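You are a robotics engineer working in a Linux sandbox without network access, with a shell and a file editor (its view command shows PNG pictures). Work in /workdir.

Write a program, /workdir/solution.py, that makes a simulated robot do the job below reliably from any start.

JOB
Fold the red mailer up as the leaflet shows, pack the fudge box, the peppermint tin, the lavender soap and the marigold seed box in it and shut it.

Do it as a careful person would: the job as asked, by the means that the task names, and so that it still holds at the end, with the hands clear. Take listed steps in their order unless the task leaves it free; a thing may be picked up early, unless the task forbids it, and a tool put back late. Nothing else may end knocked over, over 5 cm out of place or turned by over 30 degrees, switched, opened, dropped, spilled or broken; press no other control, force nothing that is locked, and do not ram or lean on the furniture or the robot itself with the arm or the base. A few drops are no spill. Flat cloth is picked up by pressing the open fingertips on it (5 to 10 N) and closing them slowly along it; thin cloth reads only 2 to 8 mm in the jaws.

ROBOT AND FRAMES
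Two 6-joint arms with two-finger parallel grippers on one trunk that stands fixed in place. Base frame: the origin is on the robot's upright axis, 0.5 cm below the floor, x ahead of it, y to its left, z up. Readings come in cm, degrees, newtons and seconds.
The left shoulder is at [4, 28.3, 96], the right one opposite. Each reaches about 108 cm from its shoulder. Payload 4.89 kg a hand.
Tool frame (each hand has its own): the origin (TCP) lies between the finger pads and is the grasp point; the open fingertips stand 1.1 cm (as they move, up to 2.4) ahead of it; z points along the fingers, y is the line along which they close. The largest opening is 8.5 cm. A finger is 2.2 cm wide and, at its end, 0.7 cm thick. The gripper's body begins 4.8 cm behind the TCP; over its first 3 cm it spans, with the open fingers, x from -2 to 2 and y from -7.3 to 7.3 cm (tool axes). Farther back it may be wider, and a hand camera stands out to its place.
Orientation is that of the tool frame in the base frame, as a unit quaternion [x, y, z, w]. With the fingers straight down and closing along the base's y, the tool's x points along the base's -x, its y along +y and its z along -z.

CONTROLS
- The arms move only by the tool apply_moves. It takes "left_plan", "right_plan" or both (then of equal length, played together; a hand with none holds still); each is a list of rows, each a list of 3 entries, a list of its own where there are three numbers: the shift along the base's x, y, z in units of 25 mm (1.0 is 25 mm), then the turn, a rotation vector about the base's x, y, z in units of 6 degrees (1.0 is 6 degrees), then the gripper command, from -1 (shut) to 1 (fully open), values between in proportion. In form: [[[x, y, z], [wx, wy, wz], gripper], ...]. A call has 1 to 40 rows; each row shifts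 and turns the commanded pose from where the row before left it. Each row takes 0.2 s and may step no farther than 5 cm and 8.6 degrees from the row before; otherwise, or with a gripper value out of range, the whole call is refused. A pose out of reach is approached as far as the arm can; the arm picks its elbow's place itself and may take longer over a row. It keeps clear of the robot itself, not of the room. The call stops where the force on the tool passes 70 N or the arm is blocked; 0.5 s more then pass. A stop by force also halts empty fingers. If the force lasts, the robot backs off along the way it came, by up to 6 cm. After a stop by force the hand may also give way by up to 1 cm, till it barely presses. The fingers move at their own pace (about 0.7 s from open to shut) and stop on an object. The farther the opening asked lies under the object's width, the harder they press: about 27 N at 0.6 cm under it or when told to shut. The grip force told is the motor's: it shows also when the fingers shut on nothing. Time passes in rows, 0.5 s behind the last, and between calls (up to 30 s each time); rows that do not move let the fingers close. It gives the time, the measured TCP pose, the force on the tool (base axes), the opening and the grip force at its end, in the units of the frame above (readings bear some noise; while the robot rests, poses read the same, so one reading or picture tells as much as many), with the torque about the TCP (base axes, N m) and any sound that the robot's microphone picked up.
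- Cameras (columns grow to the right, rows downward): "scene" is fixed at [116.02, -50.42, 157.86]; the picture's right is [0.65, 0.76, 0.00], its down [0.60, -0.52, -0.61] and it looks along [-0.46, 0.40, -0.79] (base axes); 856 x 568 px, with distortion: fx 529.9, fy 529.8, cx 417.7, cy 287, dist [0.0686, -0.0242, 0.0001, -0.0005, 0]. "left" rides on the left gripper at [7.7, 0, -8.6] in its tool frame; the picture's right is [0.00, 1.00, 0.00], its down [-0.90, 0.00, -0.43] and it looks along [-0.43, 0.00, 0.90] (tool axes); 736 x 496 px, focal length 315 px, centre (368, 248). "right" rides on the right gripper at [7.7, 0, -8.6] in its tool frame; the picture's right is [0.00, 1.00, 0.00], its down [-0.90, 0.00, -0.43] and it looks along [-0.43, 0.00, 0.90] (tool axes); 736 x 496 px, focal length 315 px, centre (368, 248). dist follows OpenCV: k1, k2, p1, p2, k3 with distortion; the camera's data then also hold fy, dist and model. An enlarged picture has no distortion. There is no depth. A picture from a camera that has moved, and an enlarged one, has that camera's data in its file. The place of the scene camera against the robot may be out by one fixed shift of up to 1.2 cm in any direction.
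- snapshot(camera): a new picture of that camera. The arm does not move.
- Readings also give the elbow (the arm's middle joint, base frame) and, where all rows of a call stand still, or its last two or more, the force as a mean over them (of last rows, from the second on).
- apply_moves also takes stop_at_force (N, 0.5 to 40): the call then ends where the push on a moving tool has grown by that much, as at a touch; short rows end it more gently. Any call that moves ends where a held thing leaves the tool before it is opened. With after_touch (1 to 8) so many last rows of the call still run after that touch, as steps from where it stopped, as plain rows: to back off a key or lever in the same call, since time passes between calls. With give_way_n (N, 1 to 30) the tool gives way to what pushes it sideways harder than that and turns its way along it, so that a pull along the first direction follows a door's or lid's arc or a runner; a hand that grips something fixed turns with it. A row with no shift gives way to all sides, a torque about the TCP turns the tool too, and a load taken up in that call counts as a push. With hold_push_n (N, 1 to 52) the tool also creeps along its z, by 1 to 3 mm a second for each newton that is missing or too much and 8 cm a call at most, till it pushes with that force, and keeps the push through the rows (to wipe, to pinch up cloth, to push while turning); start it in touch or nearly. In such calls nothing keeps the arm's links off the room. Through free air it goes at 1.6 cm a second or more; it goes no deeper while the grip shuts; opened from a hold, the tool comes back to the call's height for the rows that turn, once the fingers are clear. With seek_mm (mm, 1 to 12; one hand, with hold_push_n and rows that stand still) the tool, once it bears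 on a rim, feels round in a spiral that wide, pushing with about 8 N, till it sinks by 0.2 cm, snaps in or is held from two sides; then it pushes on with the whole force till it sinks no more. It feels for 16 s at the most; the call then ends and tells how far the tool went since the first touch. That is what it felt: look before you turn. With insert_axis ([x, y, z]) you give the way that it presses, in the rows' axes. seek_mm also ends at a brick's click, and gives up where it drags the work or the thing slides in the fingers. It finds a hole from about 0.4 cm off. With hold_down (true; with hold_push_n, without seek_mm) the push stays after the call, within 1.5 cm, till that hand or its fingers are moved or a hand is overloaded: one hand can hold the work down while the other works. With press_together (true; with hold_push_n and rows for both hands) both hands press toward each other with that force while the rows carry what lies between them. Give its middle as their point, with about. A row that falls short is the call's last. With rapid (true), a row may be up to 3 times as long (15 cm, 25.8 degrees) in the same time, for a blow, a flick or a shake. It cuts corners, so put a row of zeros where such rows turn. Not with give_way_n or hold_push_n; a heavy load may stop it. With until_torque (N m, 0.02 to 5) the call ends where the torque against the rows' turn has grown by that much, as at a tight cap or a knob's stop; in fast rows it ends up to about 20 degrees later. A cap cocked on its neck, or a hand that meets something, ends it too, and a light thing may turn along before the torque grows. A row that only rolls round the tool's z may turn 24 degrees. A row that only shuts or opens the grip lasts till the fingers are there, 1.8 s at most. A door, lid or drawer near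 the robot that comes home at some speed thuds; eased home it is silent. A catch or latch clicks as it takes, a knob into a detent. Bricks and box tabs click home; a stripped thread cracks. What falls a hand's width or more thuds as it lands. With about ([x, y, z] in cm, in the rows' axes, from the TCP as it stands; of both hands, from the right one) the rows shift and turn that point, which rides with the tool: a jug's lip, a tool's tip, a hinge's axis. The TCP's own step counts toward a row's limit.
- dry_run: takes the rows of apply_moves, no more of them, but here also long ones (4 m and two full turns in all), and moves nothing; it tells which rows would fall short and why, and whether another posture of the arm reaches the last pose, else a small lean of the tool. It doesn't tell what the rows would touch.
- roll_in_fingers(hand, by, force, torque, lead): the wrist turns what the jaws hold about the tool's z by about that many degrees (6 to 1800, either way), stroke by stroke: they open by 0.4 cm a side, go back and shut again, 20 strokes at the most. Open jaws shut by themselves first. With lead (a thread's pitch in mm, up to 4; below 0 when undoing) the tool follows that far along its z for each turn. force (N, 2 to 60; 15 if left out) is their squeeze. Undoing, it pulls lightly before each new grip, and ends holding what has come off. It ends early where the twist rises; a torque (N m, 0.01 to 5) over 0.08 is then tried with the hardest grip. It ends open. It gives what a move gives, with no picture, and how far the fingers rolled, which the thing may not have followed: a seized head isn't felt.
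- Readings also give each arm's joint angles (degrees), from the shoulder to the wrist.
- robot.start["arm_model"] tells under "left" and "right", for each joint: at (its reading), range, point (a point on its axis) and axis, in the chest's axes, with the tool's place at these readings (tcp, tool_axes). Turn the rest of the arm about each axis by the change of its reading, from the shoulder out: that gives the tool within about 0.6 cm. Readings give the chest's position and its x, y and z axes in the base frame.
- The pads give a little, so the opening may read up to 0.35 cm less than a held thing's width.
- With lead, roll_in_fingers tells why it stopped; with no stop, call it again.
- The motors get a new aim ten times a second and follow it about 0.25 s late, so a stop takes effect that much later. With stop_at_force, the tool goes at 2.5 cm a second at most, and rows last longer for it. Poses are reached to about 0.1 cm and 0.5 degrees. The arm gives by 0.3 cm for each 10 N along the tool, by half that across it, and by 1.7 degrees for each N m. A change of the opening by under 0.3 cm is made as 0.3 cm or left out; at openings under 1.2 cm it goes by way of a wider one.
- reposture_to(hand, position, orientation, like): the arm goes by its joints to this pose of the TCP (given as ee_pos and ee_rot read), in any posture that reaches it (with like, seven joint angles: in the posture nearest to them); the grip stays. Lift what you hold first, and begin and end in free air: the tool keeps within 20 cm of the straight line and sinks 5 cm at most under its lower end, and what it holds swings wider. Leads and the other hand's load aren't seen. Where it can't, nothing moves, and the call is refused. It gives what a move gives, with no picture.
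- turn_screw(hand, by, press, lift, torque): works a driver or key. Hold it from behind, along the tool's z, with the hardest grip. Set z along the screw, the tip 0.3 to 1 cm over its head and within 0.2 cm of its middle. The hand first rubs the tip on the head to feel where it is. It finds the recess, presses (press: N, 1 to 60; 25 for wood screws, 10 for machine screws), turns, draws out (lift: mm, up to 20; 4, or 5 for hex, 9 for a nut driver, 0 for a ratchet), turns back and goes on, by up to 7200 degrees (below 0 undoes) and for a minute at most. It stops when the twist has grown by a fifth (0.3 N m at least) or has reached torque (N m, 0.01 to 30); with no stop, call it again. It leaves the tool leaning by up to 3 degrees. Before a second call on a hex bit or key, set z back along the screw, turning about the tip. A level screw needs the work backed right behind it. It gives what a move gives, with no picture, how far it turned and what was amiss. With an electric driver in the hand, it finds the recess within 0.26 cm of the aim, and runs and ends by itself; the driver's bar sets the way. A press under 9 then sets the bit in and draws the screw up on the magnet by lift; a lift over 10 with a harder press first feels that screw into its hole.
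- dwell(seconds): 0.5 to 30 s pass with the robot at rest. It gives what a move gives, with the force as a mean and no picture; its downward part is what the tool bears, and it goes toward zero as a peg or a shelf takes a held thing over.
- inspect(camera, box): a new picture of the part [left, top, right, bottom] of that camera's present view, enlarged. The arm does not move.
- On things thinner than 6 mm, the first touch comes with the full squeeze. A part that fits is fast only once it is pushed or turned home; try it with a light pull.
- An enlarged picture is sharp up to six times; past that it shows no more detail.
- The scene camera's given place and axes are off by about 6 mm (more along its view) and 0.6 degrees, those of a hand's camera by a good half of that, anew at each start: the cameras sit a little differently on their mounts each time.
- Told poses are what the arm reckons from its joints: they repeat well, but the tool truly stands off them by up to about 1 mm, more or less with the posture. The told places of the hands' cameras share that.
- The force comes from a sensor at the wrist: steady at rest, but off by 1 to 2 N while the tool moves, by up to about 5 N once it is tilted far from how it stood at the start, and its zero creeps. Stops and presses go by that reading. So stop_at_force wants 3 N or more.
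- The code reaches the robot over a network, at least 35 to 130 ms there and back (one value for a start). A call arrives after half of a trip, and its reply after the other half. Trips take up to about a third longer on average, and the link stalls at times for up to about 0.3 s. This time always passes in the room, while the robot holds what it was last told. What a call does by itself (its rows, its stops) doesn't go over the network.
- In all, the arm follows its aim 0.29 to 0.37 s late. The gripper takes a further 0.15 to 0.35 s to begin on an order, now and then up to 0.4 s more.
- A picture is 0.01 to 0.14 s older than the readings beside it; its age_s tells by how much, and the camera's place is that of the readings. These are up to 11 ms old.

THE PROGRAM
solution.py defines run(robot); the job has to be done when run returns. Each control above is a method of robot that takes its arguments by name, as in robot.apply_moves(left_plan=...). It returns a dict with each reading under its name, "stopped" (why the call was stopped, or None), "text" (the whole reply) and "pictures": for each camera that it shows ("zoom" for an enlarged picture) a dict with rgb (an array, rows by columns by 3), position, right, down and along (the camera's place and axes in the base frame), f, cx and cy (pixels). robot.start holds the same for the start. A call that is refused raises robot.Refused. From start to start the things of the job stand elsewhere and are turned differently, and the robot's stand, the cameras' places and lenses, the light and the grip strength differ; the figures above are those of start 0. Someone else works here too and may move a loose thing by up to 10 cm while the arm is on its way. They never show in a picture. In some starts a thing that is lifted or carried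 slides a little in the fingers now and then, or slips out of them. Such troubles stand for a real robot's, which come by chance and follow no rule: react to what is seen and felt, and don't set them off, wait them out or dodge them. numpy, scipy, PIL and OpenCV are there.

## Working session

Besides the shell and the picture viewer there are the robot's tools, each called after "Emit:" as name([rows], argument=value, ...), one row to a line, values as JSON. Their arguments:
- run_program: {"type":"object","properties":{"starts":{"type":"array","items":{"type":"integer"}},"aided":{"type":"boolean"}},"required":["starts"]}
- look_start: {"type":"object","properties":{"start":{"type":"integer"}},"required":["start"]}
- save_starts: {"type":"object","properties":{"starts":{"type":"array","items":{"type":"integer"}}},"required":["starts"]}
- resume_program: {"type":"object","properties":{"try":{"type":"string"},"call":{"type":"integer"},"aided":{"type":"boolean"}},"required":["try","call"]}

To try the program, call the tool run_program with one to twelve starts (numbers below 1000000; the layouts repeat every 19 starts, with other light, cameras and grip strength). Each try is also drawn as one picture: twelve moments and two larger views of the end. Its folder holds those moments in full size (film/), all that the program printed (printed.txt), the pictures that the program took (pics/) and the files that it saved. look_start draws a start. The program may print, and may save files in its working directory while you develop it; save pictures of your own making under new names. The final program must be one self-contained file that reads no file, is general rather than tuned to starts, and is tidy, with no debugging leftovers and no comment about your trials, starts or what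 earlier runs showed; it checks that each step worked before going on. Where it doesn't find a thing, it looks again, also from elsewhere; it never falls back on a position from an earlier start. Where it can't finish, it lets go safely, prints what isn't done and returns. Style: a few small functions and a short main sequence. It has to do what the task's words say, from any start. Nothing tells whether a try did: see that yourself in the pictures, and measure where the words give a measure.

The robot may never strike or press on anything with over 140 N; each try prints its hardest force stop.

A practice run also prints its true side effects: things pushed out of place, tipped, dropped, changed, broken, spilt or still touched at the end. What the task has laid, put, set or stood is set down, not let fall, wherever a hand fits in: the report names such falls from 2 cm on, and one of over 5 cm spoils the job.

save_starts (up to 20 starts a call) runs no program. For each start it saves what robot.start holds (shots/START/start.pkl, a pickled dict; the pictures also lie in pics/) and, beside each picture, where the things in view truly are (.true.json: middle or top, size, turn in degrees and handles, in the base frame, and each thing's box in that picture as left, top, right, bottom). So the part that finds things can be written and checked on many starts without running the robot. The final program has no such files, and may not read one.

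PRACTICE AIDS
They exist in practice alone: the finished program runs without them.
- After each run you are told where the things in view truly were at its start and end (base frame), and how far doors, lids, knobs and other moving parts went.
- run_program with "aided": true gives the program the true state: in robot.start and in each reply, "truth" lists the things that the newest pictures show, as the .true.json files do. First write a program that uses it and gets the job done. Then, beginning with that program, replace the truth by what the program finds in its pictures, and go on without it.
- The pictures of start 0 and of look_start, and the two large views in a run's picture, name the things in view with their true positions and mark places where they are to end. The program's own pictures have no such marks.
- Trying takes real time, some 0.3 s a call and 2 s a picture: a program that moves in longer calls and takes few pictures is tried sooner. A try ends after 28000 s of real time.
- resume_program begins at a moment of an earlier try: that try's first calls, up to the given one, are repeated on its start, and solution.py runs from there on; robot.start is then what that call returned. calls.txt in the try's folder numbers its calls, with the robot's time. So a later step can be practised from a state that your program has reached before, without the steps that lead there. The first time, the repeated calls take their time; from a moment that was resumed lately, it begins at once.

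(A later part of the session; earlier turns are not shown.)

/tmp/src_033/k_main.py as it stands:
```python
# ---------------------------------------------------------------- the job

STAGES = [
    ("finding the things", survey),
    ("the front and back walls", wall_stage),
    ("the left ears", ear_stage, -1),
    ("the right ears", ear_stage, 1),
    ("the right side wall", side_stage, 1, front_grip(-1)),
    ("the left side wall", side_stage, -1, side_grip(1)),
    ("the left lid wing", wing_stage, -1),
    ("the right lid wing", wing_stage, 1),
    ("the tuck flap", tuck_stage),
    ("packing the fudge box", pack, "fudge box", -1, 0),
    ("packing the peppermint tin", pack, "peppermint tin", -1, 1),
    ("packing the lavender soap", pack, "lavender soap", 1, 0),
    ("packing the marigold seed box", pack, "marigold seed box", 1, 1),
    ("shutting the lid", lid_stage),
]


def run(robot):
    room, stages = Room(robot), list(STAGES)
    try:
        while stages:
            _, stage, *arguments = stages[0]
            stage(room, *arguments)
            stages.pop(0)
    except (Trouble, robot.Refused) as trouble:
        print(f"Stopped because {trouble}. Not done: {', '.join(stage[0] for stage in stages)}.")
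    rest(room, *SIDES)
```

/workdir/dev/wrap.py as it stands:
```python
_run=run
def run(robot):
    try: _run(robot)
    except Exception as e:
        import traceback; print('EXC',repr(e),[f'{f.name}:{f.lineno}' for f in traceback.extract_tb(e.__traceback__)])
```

```bash
cd /workdir && cat src/g_poses.py src/h_goods.py
```

```text
# ---------------------------------------------------------------- poses on the mailer

def flat_press(point, camera, lean, w):
    """The edges of both open fingertips on the flat card."""
    return tip(point + CARD * Z, tool(camera, lean * camera), w, edge=camera)


def floor_press(s):
    return flat_press(vec(-3.5 * s, 3.5), Y, 25, 6)


def back_press(s):
    return flat_press(vec(5 * s, 10.8), s * X, 25, 5)


def side_press(s):
    return flat_press(vec(17.5 * s, 0), s * X, 25, 7.5)


def front_grip(s):
    return tip(vec(4.2 * s, -HALF_DEPTH, 3.6), tool(s * X, 12 * s * X))


def side_grip(s):
    return tip(vec(9 * s, -3, 3.5), tool(-Y, -15 * Y))


def top_press(s, x=8.85):
    """The open jaws astride the top edge of a finished side wall."""
    return tip(vec(x * s, 0, WALL_TOP + 0.05), tool(-Y, 52 * s * X), 1.4, finger=-s * X)


class Flap(NamedTuple):
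    """A panel that is pushed up from below at its free edge, by a hand with this camera side and lean."""
    hinge: np.ndarray
    outward: np.ndarray
    length: float
    camera: np.ndarray
    lean: float

    def point(self, angle, radius):
        """A point of the underside when the flap stands at an angle."""
        return self.hinge + CARD / 2 * Z + rot(np.cross(self.outward, Z), angle) @ (radius * self.outward - CARD / 2 * Z)

    def corner(self, point, finger=1, yaw=0.0, roll=0.0, lean=0.0, depth=0.0):
        """The outer corner of one fingertip at a point, or `depth` past it."""
        along = np.cross(Z, self.outward)
        R = rot(along, lean) @ rot(Z, yaw) @ rot(self.outward, roll) @ tool(self.camera)
        return tip(point + 1.35 * finger * along + depth * R[:, 2], R, 1.3, -self.outward, finger * along, 0.7)

    def push(self, angle, depth=2.0):
        """The fingers behind the flap, overlapping it by `depth`."""
        if angle < 90 - self.lean:
            return self.corner(self.point(angle, self.length), lean=self.lean, depth=depth)
        return self.corner(self.point(angle, self.length - depth), lean=self.lean)


def front_flap(s):
    return Flap(vec(3.5 * s, -HALF_DEPTH), -Y, 6.25, -Y, 25)


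def back_flap(s):
    return Flap(vec(3.5 * s, HALF_DEPTH), Y, 22.8, -Y, 12)


def side_flap(s):
    return Flap(vec(HALF_WIDTH * s, 0), s * X, 12.82, s * X, 20)


def floor_tilt(s, angle):
    """Pinching the front wall, with the floor tilted up about the back crease."""
    pose = tip(vec(4.5 * s, -HALF_DEPTH, 3.4), tool(s * X)).swung(vec(0, -HALF_DEPTH, CARD / 2), X, 2 + 0.4 * angle)
    return pose.swung(vec(0, HALF_DEPTH, CARD / 2), -X, angle)


def from_side(s, x, y, z=3.0, turn=0.0):
    """The shut fingertips at a point, coming low from one side."""
    return tip(vec(s * x, y, z), rot(Z, -s * turn) @ tool(-Y, 50 * s * X))


def ear_push(s, end, angle):
    """The fingertips behind the front (end -1) or back (end +1) ear."""
    radius = np.interp(angle, [-58, -30, 15], [6.1, 4.4, 4])
    turn = np.interp(angle, [0, 135], [0, 30]) if end > 0 else 0
    return from_side(s, 9 + radius * cos(angle), end * (5.83 - radius * sin(angle)), 2.6, turn)


def astride_side(s, x, z, w, lean=0.0):
    """The jaws astride a side wall, with the inner fingertip at x and z."""
    return tip(vec(s * x, -0.3, z), tool(-Y, s * lean * X), w, finger=-s * X)


def beside_wing(s, x, y, z=12.3):
    return tip(vec(s * x, y, z), tool(s * X, 55 * s * X), 5.5)


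def wing_push(s, angle, back=7.5):
    """The front finger folds a wing while the other one, at y = back, stays behind the lid."""
    point = vec(s * WING_HINGE, HALF_DEPTH, 12.3) + rot(Z, -s * angle) @ vec(3.7 * s, CARD / 2)
    w = min(back - point[1], 6) if angle > 80 else 5.5
    return tip(point, tool(s * X, 55 * s * X), w, edge=Z, finger=-Y)


def on_lid(angle, radius, lift=0.0):
    """A point on the lid, which stands upright at angle 0 and is shut at 90."""
    return LID_HINGE + rot(X, angle) @ vec(0, lift, radius)


def tuck_pinch(angle):
    crease = on_lid(0, LID_LENGTH) + 2 * X
    return tip(crease + 2 * Z, tool(X)).swung(crease, X, angle)


def lid_cup(lid, tuck):
    """One finger on the tuck flap and one behind the lid, which hold them at these angles."""
    front = on_lid(lid, LID_LENGTH) + rot(X, lid + tuck) @ vec(0, CARD / 2, 3)
    span = on_lid(lid, LID_LENGTH - 3, CARD / 2) - front
    return tip(front, tool(X, min(20, -bearing(span[1:])) * Y), norm(span), finger=-Y)


def lid_press(lid):
    return tip(on_lid(lid, 8, CARD / 2), tool(X, -20 * Y), 6.5, finger=Y)


# ---------------------------------------------------------------- strokes of the working hand

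def pry(hand, flap, squeeze):
    """Lift a flat flap by the friction of one fingertip on its edge, and slip the other one under it."""
    def at_edge(out, z, finger=1, yaw=13, roll=0):
        return flap.corner(flap.point(0, flap.length + out) + z * Z, finger, yaw, roll)

    hand.approach(at_edge(1.2, 6))
    hand.go(at_edge(1, 1))
    lag, force = hand.lag, hand.force
    # Where the flap juts out over the table's edge, nothing is felt and the fingers start lower.
    for depth in (0.25, 0.55, 0.85):
        hand.go(at_edge(0.8, -depth), step=0.4)
        if (hand.force - force)[2] > 1.5:
            break
    flap = flap._replace(hinge=flap.hinge + ((hand.lag - lag)[2] - depth) * Z)
    hand.go(at_edge(0.8, -0.03), at_edge(-0.4, -0.03), step=0.3)
    flap = flap._replace(hinge=flap.hinge + ((hand.lag - lag) @ flap.outward - 0.4) * flap.outward)
    hand.go(at_edge(-squeeze, -0.03), at_edge(-squeeze, 0.62, roll=14.3), step=0.6, turn=5)
    radius = flap.length - squeeze
    under = [flap.corner(flap.point(np.degrees(np.arcsin(z / radius)), radius), -1, -13 * (1 - part), 14.3 * (1 - part),
                         flap.lean * part, 0.55) for z, part in ((1, 0.3), (1.6, 0.7), (2.2, 1))]
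    hand.go(at_edge(-squeeze, 0.62, 1, 0, 14.3), at_edge(-squeeze, -0.03, -1, -13, 14.3), *under, step=0.6, turn=5)
    flap = flap._replace(hinge=flap.hinge * [1, 1, 0])
    hand.go(*(flap.corner(flap.point(angle, radius), lean=flap.lean, depth=0.55)
              for angle in range(10, 46, 5) if radius * sin(angle) > 2.4), step=2.5)
    return flap


def get_under(hand, flap, angle, squeeze=0.3):
    """Bring the fingers under a flap that stands at an angle, and raise it to 45 degrees at least."""
    if angle < 12:
        return pry(hand, flap, squeeze)
    start = np.clip(angle - 18, 12, 55)
    hand.approach(flap.push(start, 0).shifted(2 * flap.outward))
    hand.go(*(flap.push(each, 1) for each in np.linspace(start, max(start, 45), 4)))
    return flap


def fold_front(hand, angle=0):
    """Fold the front wall so far over that it springs back upright."""
    flap = get_under(hand, front_flap(hand.side), angle)
    hand.go(flap.push(55, 1.2), *(flap.push(each, 1.6) for each in (70, 85, 100, 115, 128, 141)), step=1.5)
    hand.bear(flap.push(154, 1.5))
    hand.go(*(flap.push(each, 1.6) for each in (140, 120, 100, 80, 66)), flap.push(55, -5), step=2)


def fold_back(hand, angle=30, peak=154):
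    """Fold the back wall, with the lid as its lever, so far over that it springs back upright."""
    flap = get_under(hand, back_flap(hand.side), angle)
    hand.go(*map(flap.push, range(60, 111, 10)), step=4)
    hand.go(flap.push(120, 5), flap.push(130, 9), flap.push(134, 14), flap.push(136, 17.8), step=3)
    hand.bear(flap.push(peak, 17.8))
    hand.go(flap.push(130, 17), flap.push(115, 9), *map(flap.push, (100, 90, 80, 70)), flap.push(70, -4), step=4)


def fold_ear(hand, end):
    s = hand.side
    gate, behind = from_side(s, 17, 0), ear_push(s, end, -58)
    hand.approach(gate.raised(2))
    hand.go(behind.shifted(4 * s * X), behind)
    hand.go(*(ear_push(s, end, angle) for angle in (-30, -5, 15, 35, 55, 75, 90, 105, 120, 140)), step=1.6)
    hand.wait(4)
    hand.go(*(ear_push(s, end, angle) for angle in (120, 105, 90, 75, 60, 45)), gate.raised(2), step=2)


def right_back(hand):
    """Push the back wall, which its ears have pulled outwards, upright again by the lid."""
    s = hand.side
    hand.approach(from_side(s, 17, 0, 15))
    hand.go(from_side(s, 17, 15.5, 15), from_side(s, 6.5, 15.5, 15))
    hand.go(from_side(s, 6.5, 5.3, 16), step=2)
    hand.wait(2)
    hand.go(from_side(s, 6.5, 10, 16), from_side(s, 15, 10, 20))


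def raise_side(hand, angle=0):
    """Set a side's foot crease, so that its flap stands slanting."""
    flap = get_under(hand, side_flap(hand.side), angle, 0.22)
    hand.go(flap.push(55, 1), flap.push(65, 1.6), flap.push(75), flap.push(92), step=2)
    hand.wait(2)
    hand.go(*map(flap.push, (75, 60, 45, 35)), flap.push(35, -3), step=3)


def roll_side(hand):
    """Push a side upright, roll its inner half down over the ears and squeeze the two halves together."""
    def behind(angle, radius=11):
        return astride_side(s, HALF_WIDTH + 1.2 + radius * cos(angle), CARD / 2 + radius * sin(angle), 4.3, 15)

    s = hand.side
    hand.approach(behind(35, 15))
    hand.go(*map(behind, (35, 50, 65, 80, 90)), step=2)
    hand.go(*(astride_side(s, *at) for at in ((8.5, 11, 4.3, 15), (6.8, 9.5, 3.7, 20), (6.5, 8.2, 3.4, 20),
                                              (6.4, 7, 3.4, 15), (6.4, 5, 3.4, 5), (6.4, 1.5, 3.4))), step=0.8)
    hand.go(*(astride_side(s, x, 1.5, w) for x, w in ((7.5, 2.1), (8.3, 1.25), (9, 0))), step=0.3)
    hand.expect(3)
    hand.go(astride_side(s, 7.5, 1.5, 3))
    hand.go(astride_side(s, 7.5, 9, 3))


def seat_tabs(hand, x=8.85):
    pose = top_press(hand.side, x)
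    hand.approach(pose.raised(2.5))
    hand.go(pose.raised(-1.3), step=0.7)
    hand.go(pose.raised(1), pose.raised(4), step=0.8)


def fold_wing(hand):
    s = hand.side
    hand.approach(beside_wing(s, 17, 0))
    hand.go(beside_wing(s, 17, 11.5), beside_wing(s, 12, 11.5, 11.4))
    hand.go(*(wing_push(s, angle) for angle in (-15, 0, 20, 45, 70, 90)), step=1.2)
    hand.go(wing_push(s, 110, 7.3), wing_push(s, 125, 6.3), wing_push(s, 155, 5.85), step=0.6)
    hand.wait(3)
    hand.go(wing_push(s, 125, 6.5), wing_push(s, 105, 7.3), wing_push(s, 85), wing_push(s, 60), beside_wing(s, 17, 3),
            step=1.2)


def fold_tuck(hand):
    hand.approach(tuck_pinch(0).backed(5).opened(7))
    hand.go(tuck_pinch(0).opened(7))
    hand.go(tuck_pinch(0))
    hand.go(*map(tuck_pinch, np.linspace(0, 82, 13)))
    hand.wait(3)
    hand.go(*map(tuck_pinch, np.linspace(82, 48, 7)))
    hand.go(tuck_pinch(48).opened(3))
    hand.go(tuck_pinch(48).opened(3).backed(5))


def close_lid(hand, angle=0):
    """Lower the lid with its tuck flap bent in behind the front wall, and press it home."""
    angle = min(angle, 45)
    hand.approach(lid_cup(angle - 8, 40).raised(5))
    hand.go(lid_cup(angle - 8, 40), lid_cup(angle, 52))
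    hand.go(*(lid_cup(lid, 65) for lid in np.linspace(angle, 50, 6)[1:]), step=1.5)
    hand.go(*(lid_cup(51, tuck) for tuck in (75, 85, 95, 105, 115, 122)), step=0.7, turn=4)
    hand.go(lid_cup(61, 120), lid_cup(68, 113), step=0.7, turn=4)
    hand.go(lid_press(70), lid_press(70), turn=4)
    if hand.go(lid_press(78), lid_press(86), step=0.5, stop_at_force=18):
        raise Trouble("a flap of the lid caught on a wall")
    hand.go(lid_press(94), step=0.5)
    hand.wait(3)
    hand.go(lid_press(90).raised(1), step=0.3)
    hand.go(lid_press(90).raised(10))


class Rehearsal:
    """Stands in for a hand, and notes the poses of strokes without moving."""
    lag = force = np.zeros(3)

    def __init__(self, side, *strokes):
        self.side, self.poses = side, []
        for stroke in strokes:
            stroke(self)

    def go(self, *path, **_):
        self.poses += path

    approach = bear = go

    def wait(self, _):
        pass

    expect = wait


# ---------------------------------------------------------------- handling the goods

class Load(NamedTuple):
    """A good in a hand; the good's frame is the place where it was picked up."""
    side: int
    good: Good
    grasp: Pose


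def sight(room, views, name):
    """Note where the pictures show a good on the table; tells whether they do."""
    finds = [(doubt, good, view, outline) for view in views
             for doubt, good, outline in sightings(view, name, room.mailer.origin[2])
             if doubt < 2 and room.table_gap(good.origin) > -5 and room.leaflet_gap(good.origin) > 1
             and min(norm(good.origin - arm_base(side)) for side in SIDES) < 113]
    if finds:
        _, good, view, outline = min(finds, key=lambda find: find[0])
        room.goods[name] = fit_good(good, view, outline)
    return bool(finds)


def search(room, name):
    if not any(sight(room, views, name) for views in look_around(room)):
        raise Trouble(f"the {name} was not found")


def grasp(good, turn=0, skew=0, lean=20):
    """The jaws across a good, in its frame; a hand that leans far takes it by the near end."""
    length, width = good.size[:2] if turn % 180 == 0 else good.size[1::-1]
    point = heading(turn) * (length / 2 - 1.6) * (lean > 20) + (0.45 + 1.1 * sin(lean)) * Z
    return tip(point, tool(heading(turn + skew), lean * heading(turn + skew)), width)


def awkwardness(room, side, poses, name):
    """The cost of coming down on a good, for each of the grasping poses in the base frame."""
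    poses = stacked(poses)
    return sum(room.strain(side, pose) + room.crowding(side, pose.opened(np.minimum(poses.w + 2.6, OPEN)), skip=name)
               for pose in (poses, poses.raised(6)))


def best_grasp(room, good, plain):
    """Awkwardness, side and pose of the best grasp; only the plain ones fit into the mailer."""
    turns = (0, 180) if plain or good.size[0] > 7.1 else (0, 90, 180, 270)
    kinds = list(product(turns, [0], [20]) if plain else product(turns, (0, -12, 12, -24, 24), (20, 0, 34, 44)))
    poses, choices = [grasp(good, *kind) for kind in kinds], []
    for side in SIDES:
        costs = awkwardness(room, side, map(good.world, poses), good.name)
        for cost, pose, (turn, skew, lean) in zip(costs, poses, kinds):
            way = unwound(side, good.world(pose)) - unwound(side, room.rig.aim[side])
            bother = 4 * abs(sin(turn)) + abs(skew) / 7 + abs(lean - 20) / 10 + norm(way[:3]) / 40 + norm(way[3:]) / 90
            choices.append((cost + bother, cost, side, pose))
    return min(choices, key=lambda choice: choice[0])[1:]


def squeeze(hand, width):
    """Close the jaws in small steps till they press lightly; tells whether they found something."""
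    for opening in np.arange(width - 0.45, 1, -0.31):
        hand.go(hand.aim.opened(opening))
        if hand.grip > 9:
            return True
    return False


def pick_up(room, name, plain):
    """Take a good, looking once more from just above it; tells whether a hand holds it."""
    before = room.goods[name]
    _, side, pose = best_grasp(room, before, plain)
    rest(room, -side)
    room.hand(side, before).travel(pose.backed(5).raised(5).opened(OPEN))
    if not sight(room, room.look(NAME[side]), name):
        search(room, name)
        return False
    good = room.goods[name]
    _, best_side, pose = best_grasp(room, good, plain)
    hand = room.hand(side, good)
    if best_side != side or norm(good.origin - before.origin) > 3:
        return False
    hand.travel(pose.raised(4).opened(OPEN))
    wide = min(OPEN, pose.w + 2.6 + 4 * abs(pose.R[0, 0] * pose.R[1, 0]))
    hand.go(pose.opened(wide), step=0.5, stop_at_force=6)
    if hand.measured.p[2] < pose.p[2] + 0.6 and squeeze(hand, pose.w):
        room.rig.load = Load(side, room.goods.pop(name), pose)
        hand.go(hand.aim.raised(1.5), step=0.8)
        return True
    hand.go(hand.aim.opened(wide).raised(6))
    return False


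def set_down(room, frame, path, leeway=1.5):
    """Carry the load along a path, lower it to the last pose or till it touches, and let go.

    Tells whether it arrived; a good that has slipped out is taken to lie under the hand.
    """
    side, good, grasp_pose = room.rig.load
    hand = room.hand(side, frame)
    path = [pose.opened(hand.aim.w) for pose in path]
    if hand.grip > 3:
        hand.travel(path[0])
    if hand.grip > 3:
        hand.go(*path[1:], path[-1].raised(-0.5), step=0.35, stop_at_force=4)
    arrived, seated = hand.grip > 3, norm(hand.measured.p - path[-1].p) < leeway
    if arrived and not seated:
        hand.go(hand.aim.raised(1), path[0].raised(2), step=1.5)
        raise Trouble(f"the {good.name} met something on its way")
    now = room.rig.aim[side]
    yaw = bearing(now.R[:, 1]) - bearing(grasp_pose.R[:, 1])
    origin = vec(*(now.p - rot(Z, yaw) @ grasp_pose.p)[:2], good.origin[2])
    room.rig.load, room.goods[good.name] = None, Good(good.name, origin, yaw, good.size)
    hand.go(hand.aim.opened(min(OPEN, hand.measured.w + 1)))
    hand.go(hand.aim.raised(3), step=1.5)
    if arrived:
        hand.go(hand.aim._replace(p=path[0].p).raised(2), step=1.5)
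    return arrived


def free_spot(room, good, side, pose, zone):
    """A frame on the table, clear of a zone and of the other goods, from which a good is easily taken."""
    spots = map_points(good.origin[2])[::2, ::2][room.table[::2, ::2] > 4]
    spots = spots[spots[:, 0] > 25]
    cost = norm(spots - good.origin) / 8 + shortfall(room.table_gap(spots) - 7) + shortfall(room.leaflet_gap(spots) - 10)
    gap = cKDTree(zone[:, :2]).query(spots[:, :2])[0]
    cost += 3 * shortfall(gap - 9) + shortfall(gap - 14) / 8 + shortfall(norm(spots - room.work_spot) - 31) / 8
    for other in room.goods.values():
        cost += shortfall(norm(spots - other.origin) - 12)
    nearest = np.argsort(cost)[:400]
    frames = [Frame(spot, bearing(arm_base(side) - spot) + 180 * (pose.R[0, 0] < 0)) for spot in spots[nearest]]
    plain = grasp(good, 180 * (pose.R[0, 0] < 0))
    cost = cost[nearest] + sum(awkwardness(room, side, [frame.world(each) for frame in frames], good.name)
                               for each in (pose, plain.shifted(-3 * plain.R[:, 0] * [1, 1, 0])))
    return frames[cost.argmin()]


def move_aside(room, name, zone):
    """Try once to put a good on a free spot."""
    if pick_up(room, name, plain=False):
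        side, good, pose = room.rig.load
        set_down(room, free_spot(room, good, side, pose, zone), [pose.raised(1.5), pose])


def clear_zone(room, zone):
    """Move the goods off these points of the table; tells whether any lay there."""
    tree = cKDTree(zone[:, :2])
    for attempt in range(12):
        in_way = [name for name, good in room.goods.items() if tree.query(good.cloud()[:, :2])[0].min() < 2.5]
        if not in_way:
            return attempt > 0
        move_aside(room, in_way[0], zone)
    raise Trouble("the goods could not be moved out of the way")


def way_in(good, s):
    """The path of a hand that lays a good on the mailer's left or right stack, tilted away from the side wall."""
    slot = Frame(vec(3.3 * s, 0.5, CARD), -90)
    pose = slot.world(grasp(good)).swung(slot.origin, Y, -10 * s).raised(0.35)
    entry = pose.shifted(-1.1 * Y).raised(WALL_TOP + 1.5)
    return [entry.shifted(-8 * Y), entry, entry.raised(-3), pose.raised(2), pose]


def lies_inside(room, name, side):
    """Look into the mailer for a good's colour."""
    room.hand(side).travel(tip(vec(0, -1, 13), tool(-Y, -12 * Y), OPEN))
    (view,) = room.look(NAME[side])
    mouth = view.silhouette([room.mailer.outward(grid([-8, 8], [-5, 5], [WALL_TOP]))])
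    return ndimage.binary_opening(coloured_like(view, name) & mouth, iterations=4).sum() > 800


def pack(room, name, s):
    for _ in range(10):
        good = room.goods[name]
        if (abs(room.mailer.inward(good.origin)[:2]) < [12, 10]).all() and lies_inside(room, name, 1):
            break
        if best_grasp(room, good, plain=True)[0] > 8:
            move_aside(room, name, room.mailer.cloud())
        elif pick_up(room, name, plain=True):
            hand, path = room.hand(room.rig.load.side), way_in(room.rig.load.good, s)
            if hand.grip > 3:
                hand.travel(path[0].opened(hand.aim.w))
                locate(room)
            if set_down(room, room.mailer, path, leeway=3.6):
                break
            rest(room)
            sight(room, room.look(), name)
    else:
        raise Trouble(f"the {name} could not be packed")
    del room.goods[name]
```

```bash
cd /workdir && cat src/i_place.py src/j_fold.py src/k_main.py; cat my/build.py
```

```text
# ---------------------------------------------------------------- finding and moving the mailer

def survey(room):
    """Find the mailer, the leaflet, the table and the goods."""
    views = [room.view(camera, room.rig.robot.start) for camera in CAMERAS]
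    for more in look_around(room):
        views += more
        mailer = find_blank(views, range(66, 84, 4))
        if mailer and fit_mailer(views, mailer, PANELS, 5, calibrate=True) > 200:
            room.mailer, room.leaflet = mailer, find_leaflet(views, mailer.origin[2])
        if room.leaflet:
            break
    else:
        raise Trouble("the mailer or its leaflet was not found")
    room.table = map_table(views, room.mailer, room.leaflet)
    feel_table(room)
    for name in GOODS:
        if not sight(room, views, name):
            search(room, name)


def locate(room, views=None):
    """Measure the mailer's place anew; gives how far it was off."""
    mailer, views = room.mailer, views or room.look()
    before = mailer.panels()["floor"][0]
    if any(mailer.angles.values()):
        follow_mailer(views, mailer)
    elif found := find_blank(views, mailer.origin[2:]):
        mailer.origin, mailer.yaw = found.origin, found.yaw
    steady = [name for name in PANELS if not mailer.angles.get("back") or name in ("floor", "front")
              or name[0] in ("outer", "top", "inner") and mailer.angles.get(("outer", name[1]), 0) in (0, 90)]
    if fit_mailer(views, mailer, steady) < 15:
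        raise Trouble("the mailer is not where it was expected")
    return norm(mailer.panels()["floor"][0] - before).max()


def feel_table(room):
    """Touch the blank to learn the table's height."""
    side = min(SIDES, key=lambda side: norm(arm_base(side) - room.mailer.origin))
    hand, touch = room.hand(side), tip(CARD * Z, overview(room, side).R)
    hand.travel(touch.raised(8))
    locate(room)
    hand.go(touch.raised(1.5))
    if not hand.go(touch.raised(-1.5), step=0.2, stop_at_force=4):
        raise Trouble("the table was not felt")
    room.mailer.origin[2] += hand.measured.p[2] - touch.p[2]
    hand.go(touch.raised(5))


def overview(room, side, turn=0):
    """A pose from which a hand's camera looks down on the mailer from the side of its own arm."""
    camera = heading(bearing(room.mailer.inward(arm_base(side))) + turn)
    return tip(10 * camera + vec(0, 2, 17), tool(camera))


def calibrate(room):
    """Measure the blank and the cameras' errors from several sides."""
    views = []
    for side in SIDES:
        rest(room, -side)
        for turn in (-50, 50):
            room.hand(side).travel(overview(room, side, turn))
            views += room.look(NAME[side])
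    rest(room)
    locate(room)
    fit_mailer(views + room.look("scene"), room.mailer, PANELS, calibrate=True)


class Needs(NamedTuple):
    """What a stage asks of the mailer's place.

    `work` lists a working hand's side and poses with the other hand's holding pose, if any.
    The table has to bear the spots in `borne`; its edge must not run through those in `pried`.
    """
    work: list
    borne: tuple = ()
    pried: tuple = ()


def work_cost(room, origins, axes, side, poses, hold):
    """The strain on the arms of one piece of work, for each of several places of the mailer."""
    placed = {k: Pose(origins + p @ axes.T, axes @ R, w)
              for k, each in ((side, poses), (-side, [hold])) if each[0] for p, R, w in [stacked(each)]}
    cost = sum(room.strain(k, each).max(1) for k, each in placed.items())
    return 2 * (cost + shortfall(arm_gap(placed).min(1) - 2.5) if hold else cost)


def best_place(room, needs):
    """Cost and frame of the place on the table that best meets these needs."""
    mailer, best = room.mailer, (1000, room.mailer)
    borne, pried = np.array([*needs.borne, *PANELS["floor"][3]]), np.reshape(needs.pried, (-1, 3))
    body = mailer.inward(mailer.cloud())[::5]
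    footprint = cKDTree(body[:, :2])
    for turn in sorted((turn for turn in range(-180, 180, 6) if abs(wrap(mailer.yaw + turn + 60)) < 90), key=abs):
        origins = mailer.origin + grid(np.arange(-30, 19, 2), np.arange(-30, 49, 2), [0])[:, None]
        axes = rot(Z, mailer.yaw + turn)
        cost = abs(turn) / 30 + norm(origins[:, 0] - mailer.origin) / 10
        cost += (cost > 0) * (2 if mailer.angles.get("front") else 8)
        cost += (norm(origins[:, 0, :2] - [56, 0]) / 12) ** 2 + (wrap(mailer.yaw + turn + 60) / 30) ** 2
        cost += shortfall(room.leaflet_gap(origins + body @ axes.T).min(1) - 4)
        cost += 2 * shortfall(room.table_gap(origins + borne @ axes.T) - 4).sum(1)
        cost += 2 * shortfall(abs(room.table_gap(origins + pried @ axes.T)) - 4).sum(1)
        for good in room.goods.values():
            cost += 2 * (footprint.query(((good.origin - origins[:, 0]) @ axes)[:, :2])[0] < 6)
        for work in needs.work:
            origins, cost = origins[cost < best[0]], cost[cost < best[0]]
            cost += work_cost(room, origins, axes, *work)
        if (cost < best[0]).any():
            best = cost.min(), Frame(origins[cost.argmin(), 0], mailer.yaw + turn)
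    return best


def lies_at(mailer, place):
    return norm((mailer.origin - place.origin)[:2]) < 1.3 and abs(wrap(mailer.yaw - place.yaw)) < 4


def slide_cost(room, frames):
    """For each frame, how near the mailer comes to the leaflet and to falling off the table."""
    body = room.mailer.inward(room.mailer.cloud())
    return np.array([4 * shortfall(room.leaflet_gap(frame.outward(body)).min() - 2.5)
                     + shortfall(room.table_gap(frame.outward(body.mean(0))) - 9) for frame in frames])


def slides(room, place):
    """Ways for the mailer to a place, as lists of frames: straight, or bowed to or from the leaflet."""
    mailer, pivot = room.mailer, vec(0, 5)
    start, end, turn = mailer.outward(pivot), place.outward(pivot), wrap(place.yaw - mailer.yaw)
    for bow in (0, -4, -8, 4):
        yield [Frame(start + part * (end - start) + bow * sin(180 * part) * room.leaflet.axes[:, 1]
                     - rot(Z, mailer.yaw + part * turn) @ pivot, mailer.yaw + part * turn)
               for part in np.linspace(0, 1, 19)]


def swept(room, frames, needs):
    """The points that the mailer passes over, and those where the hands then come low."""
    body = room.mailer.inward(room.mailer.cloud())
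    centres = np.vstack([arm_balls(side, stacked(map(frames[-1].world, poses)))[0] for side, poses, _ in needs.work])
    return np.vstack([frame.outward(body) for frame in frames] + [centres[centres[..., 2] < room.mailer.origin[2] + 5]])


def in_corner(frame, side, corner, camera, slack=0.2):
    """Shut fingertips on the table in a nook between the blank's side flap and ear, in the base frame."""
    point = frame.outward(corner * (vec(14.85, 6.9) + slack))
    home = (arm_base(side) - point) * [1, 1, 0]
    R = tool(frame.axes @ camera, home / norm(home) * np.clip(2.3 * (norm(home) - 84), 0, 30))
    return tip(point + (abs(R[2, :2]) @ [1.1, 0.7] - 0.03) * Z, R)


def plan_push(room, place):
    """The frames through which the blank can be pushed towards a place, and each hand's nook and camera side."""
    plans = []
    for (rank, frames), swap, end in product(enumerate(slides(room, place)), SIDES, SIDES):
        cost, nooks, poses = slide_cost(room, frames), {}, {}
        for side in SIDES:
            options = [(side, side * swap * vec(1, end), camera) for camera in (-Y, Y)]
            paths = [stacked([in_corner(frame, *option) for frame in frames]) for option in options]
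            strains = [room.strain(side, path) for path in paths]
            k = np.argmin(np.sum(strains, 1))
            nooks[side], poses[side] = options[k], paths[k]
            cost += strains[k] + shortfall(room.table_gap(paths[k].p + 2.4 * paths[k].R[..., 2]) - 2)
        cost += shortfall(arm_gap(poses) - 4)
        count = (np.maximum.accumulate(cost) < 30).sum()
        # Each diagonal pair of nooks has the longer lever for one way of turning.
        weak = end * wrap(place.yaw - room.mailer.yaw) > 10
        plans.append((cost[:count].max(initial=0) + cost.mean() + rank / 2 + 4 * weak - 10 * count, frames[:count], nooks))
    return min(plans, key=lambda plan: plan[0])[1:]


def push_blank(room, needs):
    """Slide the flat blank between the fingertips of both hands to a place that meets the needs."""
    rig, mailer = room.rig, room.mailer
    for _ in range(8):
        place = best_place(room, needs)[1]
        if lies_at(mailer, place):
            clear_zone(room, swept(room, [mailer], needs))
            return
        frames, nooks = plan_push(room, place)
        if len(frames) < 2:
            raise Trouble("the blank is out of reach")
        if clear_zone(room, swept(room, frames, needs)):
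            rest(room)
        for side, nook in nooks.items():
            room.hand(side, WORLD).travel(in_corner(mailer, *nook, 0.9).raised(3))
        if locate(room) > 0.8:
            continue
        rig.move({side: [in_corner(mailer, *nook, slack) for slack in (0.9, 0.2)] for side, nook in nooks.items()}, step=0.6)
        rig.move({side: [in_corner(frame, *nook) for frame in frames] for side, nook in nooks.items()}, step=2)
        rig.move({side: [in_corner(frames[-1], *nook, 0.7).raised(z) for z in (0.2, 6)] for side, nook in nooks.items()})
        mailer.origin, mailer.yaw = frames[-1].origin, frames[-1].yaw
        locate(room)
    raise Trouble("the blank could not be pushed into place")


def hold_at(room, needs):
    """Pinch a wall, slide the mailer to a place that meets the needs, and hold it down there."""
    side, _, grip = needs.work[0]
    holder, place = room.hand(-side), best_place(room, needs)[1]

    def best_slide():
        return min(slides(room, place), key=lambda frames: (
            slide_cost(room, frames) + room.strain(-side, stacked(frame.world(grip) for frame in frames))).sum())

    clear_zone(room, swept(room, best_slide(), needs))
    rest(room, side)
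    holder.pinch(grip)
    room.rig.move({-side: [frame.world(grip) for frame in best_slide()[::3]]}, step=2, turn=4)
    room.mailer.origin, room.mailer.yaw = place.origin, place.yaw
    holder.go(grip.raised(-0.6))
    return holder


# ---------------------------------------------------------------- stages of the folding

def measure(room, expected):
    """Note the angles of creases as the pictures show them."""
    if expected:
        mailer, views = room.mailer, room.look()
        mailer.angles.update(expected)
        locate(room, views)
        for name in expected:
            mailer.angles[name] = fold_angle(views, mailer, name, room.leaflet)


def work(side, hold, *strokes):
    """An entry for Needs.work, with only those poses that differ clearly."""
    poses = Rehearsal(side, *strokes).poses
    distinct = {(*np.round(pose.backed(24).p / 3), *np.round(4 * pose.R[:, 0])): pose for pose in poses}
    return side, list(distinct.values()), hold


def front_stage(room):
    angle = room.mailer.angles.get("front", 0)
    needs = min((Needs([work(s, floor_press(-s), fold_front)], (vec(0, 12),), (vec(3.5 * s, -13),)) for s in SIDES),
                key=lambda needs: best_place(room, needs)[0])
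    if angle < 12:
        room.work_spot = best_place(room, back_needs(-1))[1].origin
        push_blank(room, needs)
        calibrate(room)
    s, _, press = needs.work[0]
    room.hand(-s).press(press)
    fold_front(room.hand(s), angle)
    room.hand(-s).release()


def back_needs(s):
    tilts = [floor_tilt(s, angle) for angle in (0, 35, 70)]
    return Needs([(-s, [back_press(-s), side_press(-s)], tilts[0]), (s, tilts, back_press(-s)),
                  (-s, [back_press(-s).raised(14)], tilts[1]), work(s, side_press(-s), fold_back)],
                 (vec(-18 * s, 0), vec(0, 14)))


def crease_back(room, hand, holder):
    """Start the back crease by tilting the floor up, so that the lid comes off the table."""
    s = hand.side
    holder.press(back_press(-s))
    hand.go(*(floor_tilt(s, angle) for angle in np.linspace(0, 70, 9)))
    hand.wait(2)
    hand.go(*(floor_tilt(s, angle) for angle in np.linspace(70, 36, 5)))
    holder.release()
    holder.go(back_press(-s).raised(14))
    hand.go(*(floor_tilt(s, angle) for angle in np.linspace(36, 0, 5)))
    hand.expect(1)
    measure(room, {"back": 33})
    if room.mailer.angles["back"] < 18:
        raise Trouble("the back crease did not give")


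def back_stage(room):
    mailer = room.mailer
    s = min(SIDES, key=lambda s: best_place(room, back_needs(s))[0] + room.strain(s, mailer.world(floor_tilt(s, 0))))
    hand, holder = hold_at(room, back_needs(s)), room.hand(-s)
    if mailer.angles.get("back", 0) < 40:
        crease_back(room, hand, holder)
    holder.press(side_press(-s))
    hand.unpinch()
    for peak in (154, 162):
        fold_back(hand, mailer.angles["back"], peak)
        rest(room, s)
        measure(room, {"back": 90})
        if not 18 <= mailer.angles["back"] < 81:
            break
    holder.release()


def ear_stage(room, s):
    angles = room.mailer.angles
    strokes = [partial(fold_ear, end=end) for end, name in ((1, "back ear"), (-1, "front ear"))
               if angles.get((name, s), 0) < 66]
    if ("back ear", -s) in angles or not strokes:
        strokes.append(right_back)
    holder = hold_at(room, Needs([work(s, front_grip(-s), *strokes)]))
    for stroke in strokes:
        stroke(room.hand(s))
    holder.unpinch()


def raise_stage(room, s):
    holder = hold_at(room, Needs([work(s, front_grip(-s), raise_side)], pried=(vec(23 * s, 0),)))
    raise_side(room.hand(s), room.mailer.angles.get(("outer", s), 0))
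    holder.unpinch()


def roll_stage(room, s):
    hand, angles, clicks = room.hand(s), room.mailer.angles, room.rig.clicks
    grip = side_grip(-s) if ("inner", -s) in angles else front_grip(-s)
    holder = hold_at(room, Needs([work(s, grip, roll_side, seat_tabs)]))
    if ("inner", s) not in angles:
        roll_side(hand)
        angles.update({(name, s): 90 for name in ("outer", "top", "inner", "front ear", "back ear")}, back=90)
    for x in (8.85, 8.6, 9.1):
        seat_tabs(hand, x)
        if room.rig.clicks > clicks:
            return holder.unpinch()
    raise Trouble("the tabs did not click home")


def wing_stage(room, s):
    holder = hold_at(room, Needs([work(s, side_grip(-s), fold_wing)]))
    fold_wing(room.hand(s))
    holder.unpinch()


def lid_stage(room, stroke):
    """Work on the lid, at a place where the mailer can be packed as well."""
    packing = [pose for s in SIDES for pose in way_in(Good("any", vec(0, 0)), s)]
    needs = Needs([(1, packing[:1], side_grip(-1)), work(1, top_press(-1), fold_tuck, close_lid),
                   (1, packing, None), (-1, packing, None)], (vec(0, -10),))
    if not lies_at(room.mailer, best_place(room, needs)[1]):
        hold_at(room, needs).unpinch()
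    room.hand(-1).press(top_press(-1))
    stroke(room.hand(1))
    room.hand(-1).release()


def shut(room):
    lid_stage(room, partial(close_lid, angle=room.mailer.angles.get("lid", 0)))


# ---------------------------------------------------------------- the job

def stages():
    """Title, action and, for each crease that is checked after it, the usual and the least angle."""
    walls = {"back": (87, 60), "front": (87, 57)}
    yield "finding the things", survey, {}
    yield "the front wall", front_stage, {"front": (90, 66)}
    yield "the back wall", back_stage, walls
    for s in (-1, 1):
        ears = {("back ear", s): (84, 57), ("front ear", s): (84, 57)}
        yield f"the {NAME[s]} ears", partial(ear_stage, s=s), {**ears, **walls}
    for s in SIDES:
        yield f"raising the {NAME[s]} side", partial(raise_stage, s=s), {("outer", s): (51, 36)}
    for s in SIDES:
        yield f"locking the {NAME[s]} side", partial(roll_stage, s=s), {}
    for s in SIDES:
        yield f"the {NAME[s]} lid wing", partial(wing_stage, s=s), {("wing", s): (87, 66)}
    yield "the tuck flap", partial(lid_stage, stroke=fold_tuck), {"tuck": (45, 24)}
    for name, s in zip(GOODS, (-1, -1, 1, 1)):
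        yield f"packing the {name}", partial(pack, name=name, s=s), {}
    yield "shutting the lid", shut, {"tuck": (90, 0), "lid": (90, 81)}


def let_go(room):
    """Put back what a hand carries, and take the hands off the mailer."""
    if load := room.rig.load:
        set_down(room, load.good, [load.grasp.raised(1.5), load.grasp])
    for hand in (room.hand(side, WORLD) for side in SIDES):
        if hand.aim.p[2] < 105:
            pose = hand.measured.opened(min(OPEN, hand.measured.w + 2))
            hand.go(pose)
            hand.go(pose.backed(6), step=2)
    rest(room)


def carry_out(room, action, folds):
    """Do a stage, and do it again if it did not work; gives what was wrong at the last try, if anything."""
    wrong = None
    for _ in range(4):
        try:
            if wrong:
                let_go(room)
                measure(room, {name: room.mailer.angles.get(name, 0) for name in folds})
            action(room)
            rest(room)
            measure(room, {name: usual for name, (usual, _) in folds.items()})
            if all(room.mailer.angles[name] >= least for name, (_, least) in folds.items()):
                return None
            wrong = "a fold did not stay"
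        except Trouble as trouble:
            wrong = trouble
    return wrong


def run(robot):
    room, todo = Room(robot), list(stages())
    for done, (_, action, folds) in enumerate(todo):
        if wrong := carry_out(room, action, folds):
            print(f"Stopped because {wrong}. Not done: {', '.join(title for title, _, _ in todo[done:])}.")
            with suppress(Trouble):
                let_go(room)
            return
"""build.py [final] [upto=K] [resume=RUN:START:K] [extra=FILE]"""
import sys,glob,base64,zlib,pickle
o=dict(a.split('=') if '=' in a else (a,1) for a in sys.argv[1:])
s=''.join(open(f).read() for f in sorted(glob.glob('/workdir/src/[a-z]_*.py')))
if 'extra' in o: s+=open(o['extra']).read()
if 'final' not in o:
    w=open('/workdir/my/wrap.py').read().replace('_UPTO = 99',f"_UPTO = {o.get('upto',99)}")
    if 'resume' in o:
        r,st,k=o['resume'].split(':'); f=glob.glob(f'/workdir/runs/{int(r):03d}_start{st}/state_{k}.pkl')[0]; b=open(f,'rb').read()
        w=w.replace('_RESUME = None',f"_RESUME = _pk.loads(_zl.decompress(_b64.b64decode({base64.b64encode(zlib.compress(b))!r})))")
        print(f.split('/')[3],'call',pickle.loads(b)['n'])
    s+=w
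compile(s,'solution.py','exec'); open('/workdir/solution.py','w').write(s); print(s.count('\n'),'lines')
```

```bash
cd /workdir && cat my/wrap.py; cat my/ed.py; cat my/util.py; cat my/lg.sh my/sum.sh; ls runs | tail -30; ls runs/036_start9 runs/036_start9/pics | head -120
```

```text
# ======== dev wrapper
import pickle as _pk, traceback as _tb, builtins as _bi, time as _tm, base64 as _b64, zlib as _zl
np.set_printoptions(precision=1, suppress=True, linewidth=200)
_LOG = None
def _log(*a):
    global _LOG
    if _LOG is None: _LOG = open('log.txt', 'w')
    _bi.print(*a, file=_LOG, flush=True)
class _Px:
    def __init__(s, r): s.r = r; s.Refused = r.Refused; s.start = r.start; s.n = 0; s.T = {}; s.old = {}; s.t = 0; s.np = 0; s.see(r.start)
    def see(s, r):
        for t in r.get('truth', []): s.T[t['name'].replace('red mailer ', '')] = t
        s.t = r.get('time_s', s.t)
    def __getattr__(s, k):
        def f(**kw):
            r = getattr(s.r, k)(**kw); s.n += 1; s.see(r); s.np += k == 'snapshot'
            if r.get('stopped') and 'stop_at_force' not in kw: _log('  STOP', s.n, _where(), r['stopped'][:60])
            for l in r['text'].split('\n'):
                if l.startswith('heard'): _log('  ', s.n, _where(), l[:60])
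            if k != 'snapshot':
                with open('trace.txt', 'a') as o:
                    m = _R.mailer or WORLD
                    _bi.print(s.n, _where(), *[f"{h[0]}{m.inward(np.array(r[h+'_ee_pos']))} F{(np.array(r[h+'_ft_force'])@m.axes).round().astype(int)} w{r[h+'_gripper_width']}"+(f" g{r[h+'_grasp_force']:.0f}" if r[h+'_grasp_force']>.5 else '') for h in ('left', 'right')], _err(), _ang('tr'), file=o)
            return r
        return f
def _where(): return '/'.join(f.name for f in _tb.extract_stack() if f.name[0] not in '_<' and f.name not in ('f', 'g', 'go', 'move', 'run', 'carry_out') and f.filename == _where.__code__.co_filename)
def _err():
    t = _P.T.get('red mailer'); m = _R.mailer
    if not t or not m: return ''
    return f"e{(10*m.inward(np.array(t['centre'])-.15*Z)).round().astype(int)} {wrap(t['yaw']-m.yaw):.0f}" + (f" tilt{t['tilt']}" if t['tilt'] else '')
def _ang(key):
    out = []; old = _P.old.setdefault(key, {})
    for n, t in sorted(_P.T.items()):
        if 'now' in t and abs(t['now'] - old.get(n, 0)) > 1.9: old[n] = t['now']; out.append(''.join(x[0] for x in n.split()) + '=' + str(round(t['now'])))
    return ' '.join(out)
def _hook(name, after):
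    if name not in globals(): return
    fn = globals()[name]
    def g(*a, **k):
        r = fn(*a, **k); after(r, *a); return r
    globals()[name] = g
_N = [0]
def _good(r, room, views, name, *a):
    g = room.goods.get(name); t = _P.T.get(name)
    _log('  sight', f'p{_P.np}', name[:5], r, *([g.origin[:2], round(g.yaw)] if g else []), *([f"e{(10*g.inward(np.array(t['centre'])))[:2].round()} {(t['yaw']-g.yaw+90)%180-90:.0f} ds{g.size-t['size']} tilt{t['tilt']}"] if g and t else []))
_hook('fit_mailer', lambda r, *a: _N.__setitem__(0, r))
_hook('locate', lambda r, *a: _log('  loc', _P.n, f'p{_P.np}', _where().split('/', 1)[-1].replace('/approach',''), f'{r:.1f} n{_N[0]}', _err(), _ang('log')))
_hook('measure', lambda r, room, e, *a: e and _log('  meas', _P.n, f'p{_P.np}', *[f"{k if isinstance(k,str) else k[0]}:{round(room.mailer.angles[k])}" for k in e], '|', _ang('log')))
_hook('sight', _good)
_hook('best_place', lambda r, *a: _log('  place', f'{r[0]:.0f}', r[1].origin[:2], round(r[1].yaw)))
_RESUME = None
_UPTO = 99
def _stage(k, title, fn):
    tried = []
    def g(room, *a):
        tried.append(1)
        if room.mailer and len(tried) == 1:
            _pk.dump(dict(k=k, n=_P.n, aim={s: tuple(p) for s, p in room.rig.aim.items()}, errors=room.errors, table=room.table.astype(np.float32), ws=room.work_spot, mailer=vars(room.mailer),
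                          leaflet=vars(room.leaflet), goods={n: vars(g) for n, g in room.goods.items()}), open(f'state_{k}.pkl', 'wb'))
        _log(f'#{k} {title} call {_P.n} t={_P.t:.0f}')
        try: fn(room, *a)
        except Trouble as e: _log('  TROUBLE', _P.n, e, [f.name for f in _tb.extract_tb(e.__traceback__)][1:]); raise
        if title.startswith('pack') and _P.start.get('truth'):
            n = title[12:]; rest(room, -1); _log('  inside', lies_inside(room, n, 1), room.mailer.inward(np.array(_P.T[n]['centre'])), _P.T[n]['tilt'])
    return g
_Room = Room
def Room(robot):
    global _R
    _R = room = _Room(robot)
    if _RESUME:
        d = _RESUME; mk = lambda c, v: (o := c.__new__(c), o.__dict__.update(v))[0]
        room.rig.aim = {s: Pose(*p) for s, p in d['aim'].items()}; room.errors = d['errors']; room.table = d["table"]; room.work_spot = d["ws"]
        room.mailer = mk(Mailer, d['mailer']); room.leaflet = mk(Frame, d['leaflet']); room.goods = {n: mk(Good, v) for n, v in d['goods'].items()}
        _P.n = d['n']
    return room
_run = run
def run(robot):
    global _P, stages
    _P = _Px(robot)
    _S = [(t, _stage(k, t, fn), *a) for k, (t, fn, *a) in enumerate(stages())][(_RESUME or {}).get('k', 0):_UPTO]; stages = lambda: _S
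    globals()['print'] = lambda *a: (_log('PRINT', *a), _bi.print(*a))
    try: _run(_P)
    except Exception as e: _log('EXC', repr(e), [f'{f.name}:{f.lineno}' for f in _tb.extract_tb(e.__traceback__)])
    _log('END', _P.n, f't={_P.t:.0f}', _ang('end'))
import glob
def rep(a,b,count=1):
    hits=[f for f in sorted(glob.glob('/workdir/src/*.py')) if a in open(f).read()]
    n=sum(open(f).read().count(a) for f in hits)
    if count and n!=count: print('!! found',n,'of',repr(a[:70])); return
    for f in hits:
        s=open(f).read(); open(f,'w').write(s.replace(a,b))
def redef(name,text):
    """replace a top-level def/class"""
    import re
    for f in sorted(glob.glob('/workdir/src/*.py')):
        s=open(f).read(); m=re.search(rf'^(def|class) {name}\b.*?(?=\n\n\n|\Z)',s,re.S|re.M)
        if m:
            t=text.strip('\n'); open(f,'w').write(s[:m.start()]+t+s[m.end()+(0 if t else 3):]); return
    print('!! no def',name)
import json,pickle,numpy as np,cv2
def truth(i):
    T={}
    for c in ['left','right','scene']:
        for t in json.load(open(f'/workdir/shots/{i}/pics/000_{c}.true.json'))['things']: T[t['name']]=t
    return T
def start(i): return pickle.load(open(f'/workdir/shots/{i}/start.pkl','rb'))
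def load(f):
    c=json.load(open(f.replace('.png','.json'))); c={k:(np.array(v) if isinstance(v,list) else v) for k,v in c.items()}
    c['rgb']=cv2.imread(f)[:,:,::-1].copy(); return c
def proj(c,P):
    d=np.asarray(P,float)-c['position']; z=d@c['along']; x=d@c['right']/z; y=d@c['down']/z
    if 'dist' in c:
        k1,k2,p1,p2,k3=c['dist']; r=x*x+y*y; s=1+k1*r+k2*r*r+k3*r**3
        x,y=x*s+2*p1*x*y+p2*(r+2*x*x),y*s+p1*(r+2*y*y)+2*p2*x*y
        x=np.where(r>1.5,1e3,x)
    x=np.where(z<1,1e3,x)
    return np.stack([c['cx']+c['f']*x,c['cy']+c.get('fy',c['f'])*y],-1)
def warp(c,P):
    uv=proj(c,P).astype(np.float32); return cv2.remap(c['rgb'],uv[...,0]-.5,uv[...,1]-.5,cv2.INTER_LINEAR)
for d in /workdir/runs/$(printf %03d $1)_start${2:-*}; do echo "== $(basename $d)"; sed 's/  */ /g; s/\[ /[/g; s/_stage//; s/hold_at\///' $d/log.txt; done
for d in /workdir/runs/$(printf %03d $1)_start${2:-*}; do echo "== $(basename $d)"; sed 's/  */ /g; s/\[ /[/g; s/_stage//g; s/hold_at\///; s/stopped in row//; s/the held thing left the tool.*/LEFT/' $d/log.txt | awk '/^#/{st=$1; if (st==last) print; last=st} /TROUBLE|PRINT|EXC|END|STOP|inside False/{print st,$0} /heard/&&!/click/{print st,$0}' | cut -c1-210; done
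017_start55
018_start55
019_start55
020_start55
021_start55
022_start55
023_start55
024_start55
025_start55
026_start55
027_start55
028_start55
029_start55
030_start55
031_start55
032_start55
033_start0
033_start3
033_start55
034_start3
035_start22
035_start3
036_start1
036_start10
036_start14
036_start2
036_start3
036_start5
036_start55
036_start9
runs/036_start9:
calls.txt
film
film.png
log.txt
pics
printed.txt
solution.py
state_1.pkl
state_2.pkl
trace.txt

runs/036_start9/pics:
000_left.json
000_left.png
000_right.json
000_right.png
000_scene.json
000_scene.png
004_scene.json
004_scene.png
005_left.json
005_left.png
006_right.json
006_right.png
009_scene.json
009_scene.png
010_left.json
010_left.png
011_right.json
011_right.png
020_right.json
020_right.png
036_right.json
036_right.png
054_scene.json
054_scene.png
055_left.json
055_left.png
056_right.json
056_right.png
061_scene.json
061_scene.png
062_left.json
062_left.png
063_right.json
063_right.png
067_right.json
067_right.png
070_right.json
070_right.png
074_left.json
074_left.png
076_left.json
076_left.png
079_scene.json
079_scene.png
080_left.json
080_left.png
081_right.json
081_right.png
082_scene.json
082_scene.png
084_scene.json
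084_scene.png
085_left.json
085_left.png
086_right.json
086_right.png
091_scene.json
091_scene.png
092_left.json
092_left.png
093_right.json
093_right.png
112_scene.json
112_scene.png
113_left.json
113_left.png
114_right.json
114_right.png
117_scene.json
117_scene.png
118_left.json
118_left.png
119_right.json
119_right.png
126_scene.json
126_scene.png
127_left.json
127_left.png
128_right.json
128_right.png
138_scene.json
138_scene.png
139_left.json
139_left.png
140_right.json
140_right.png
142_scene.json
142_scene.png
143_left.json
143_left.png
144_right.json
144_right.png
150_scene.json
150_scene.png
151_left.json
151_left.png
152_right.json
152_right.png
163_scene.json
163_scene.png
164_left.json
164_left.png
165_right.json
165_right.png
168_scene.json
168_scene.png
169_left.json
```

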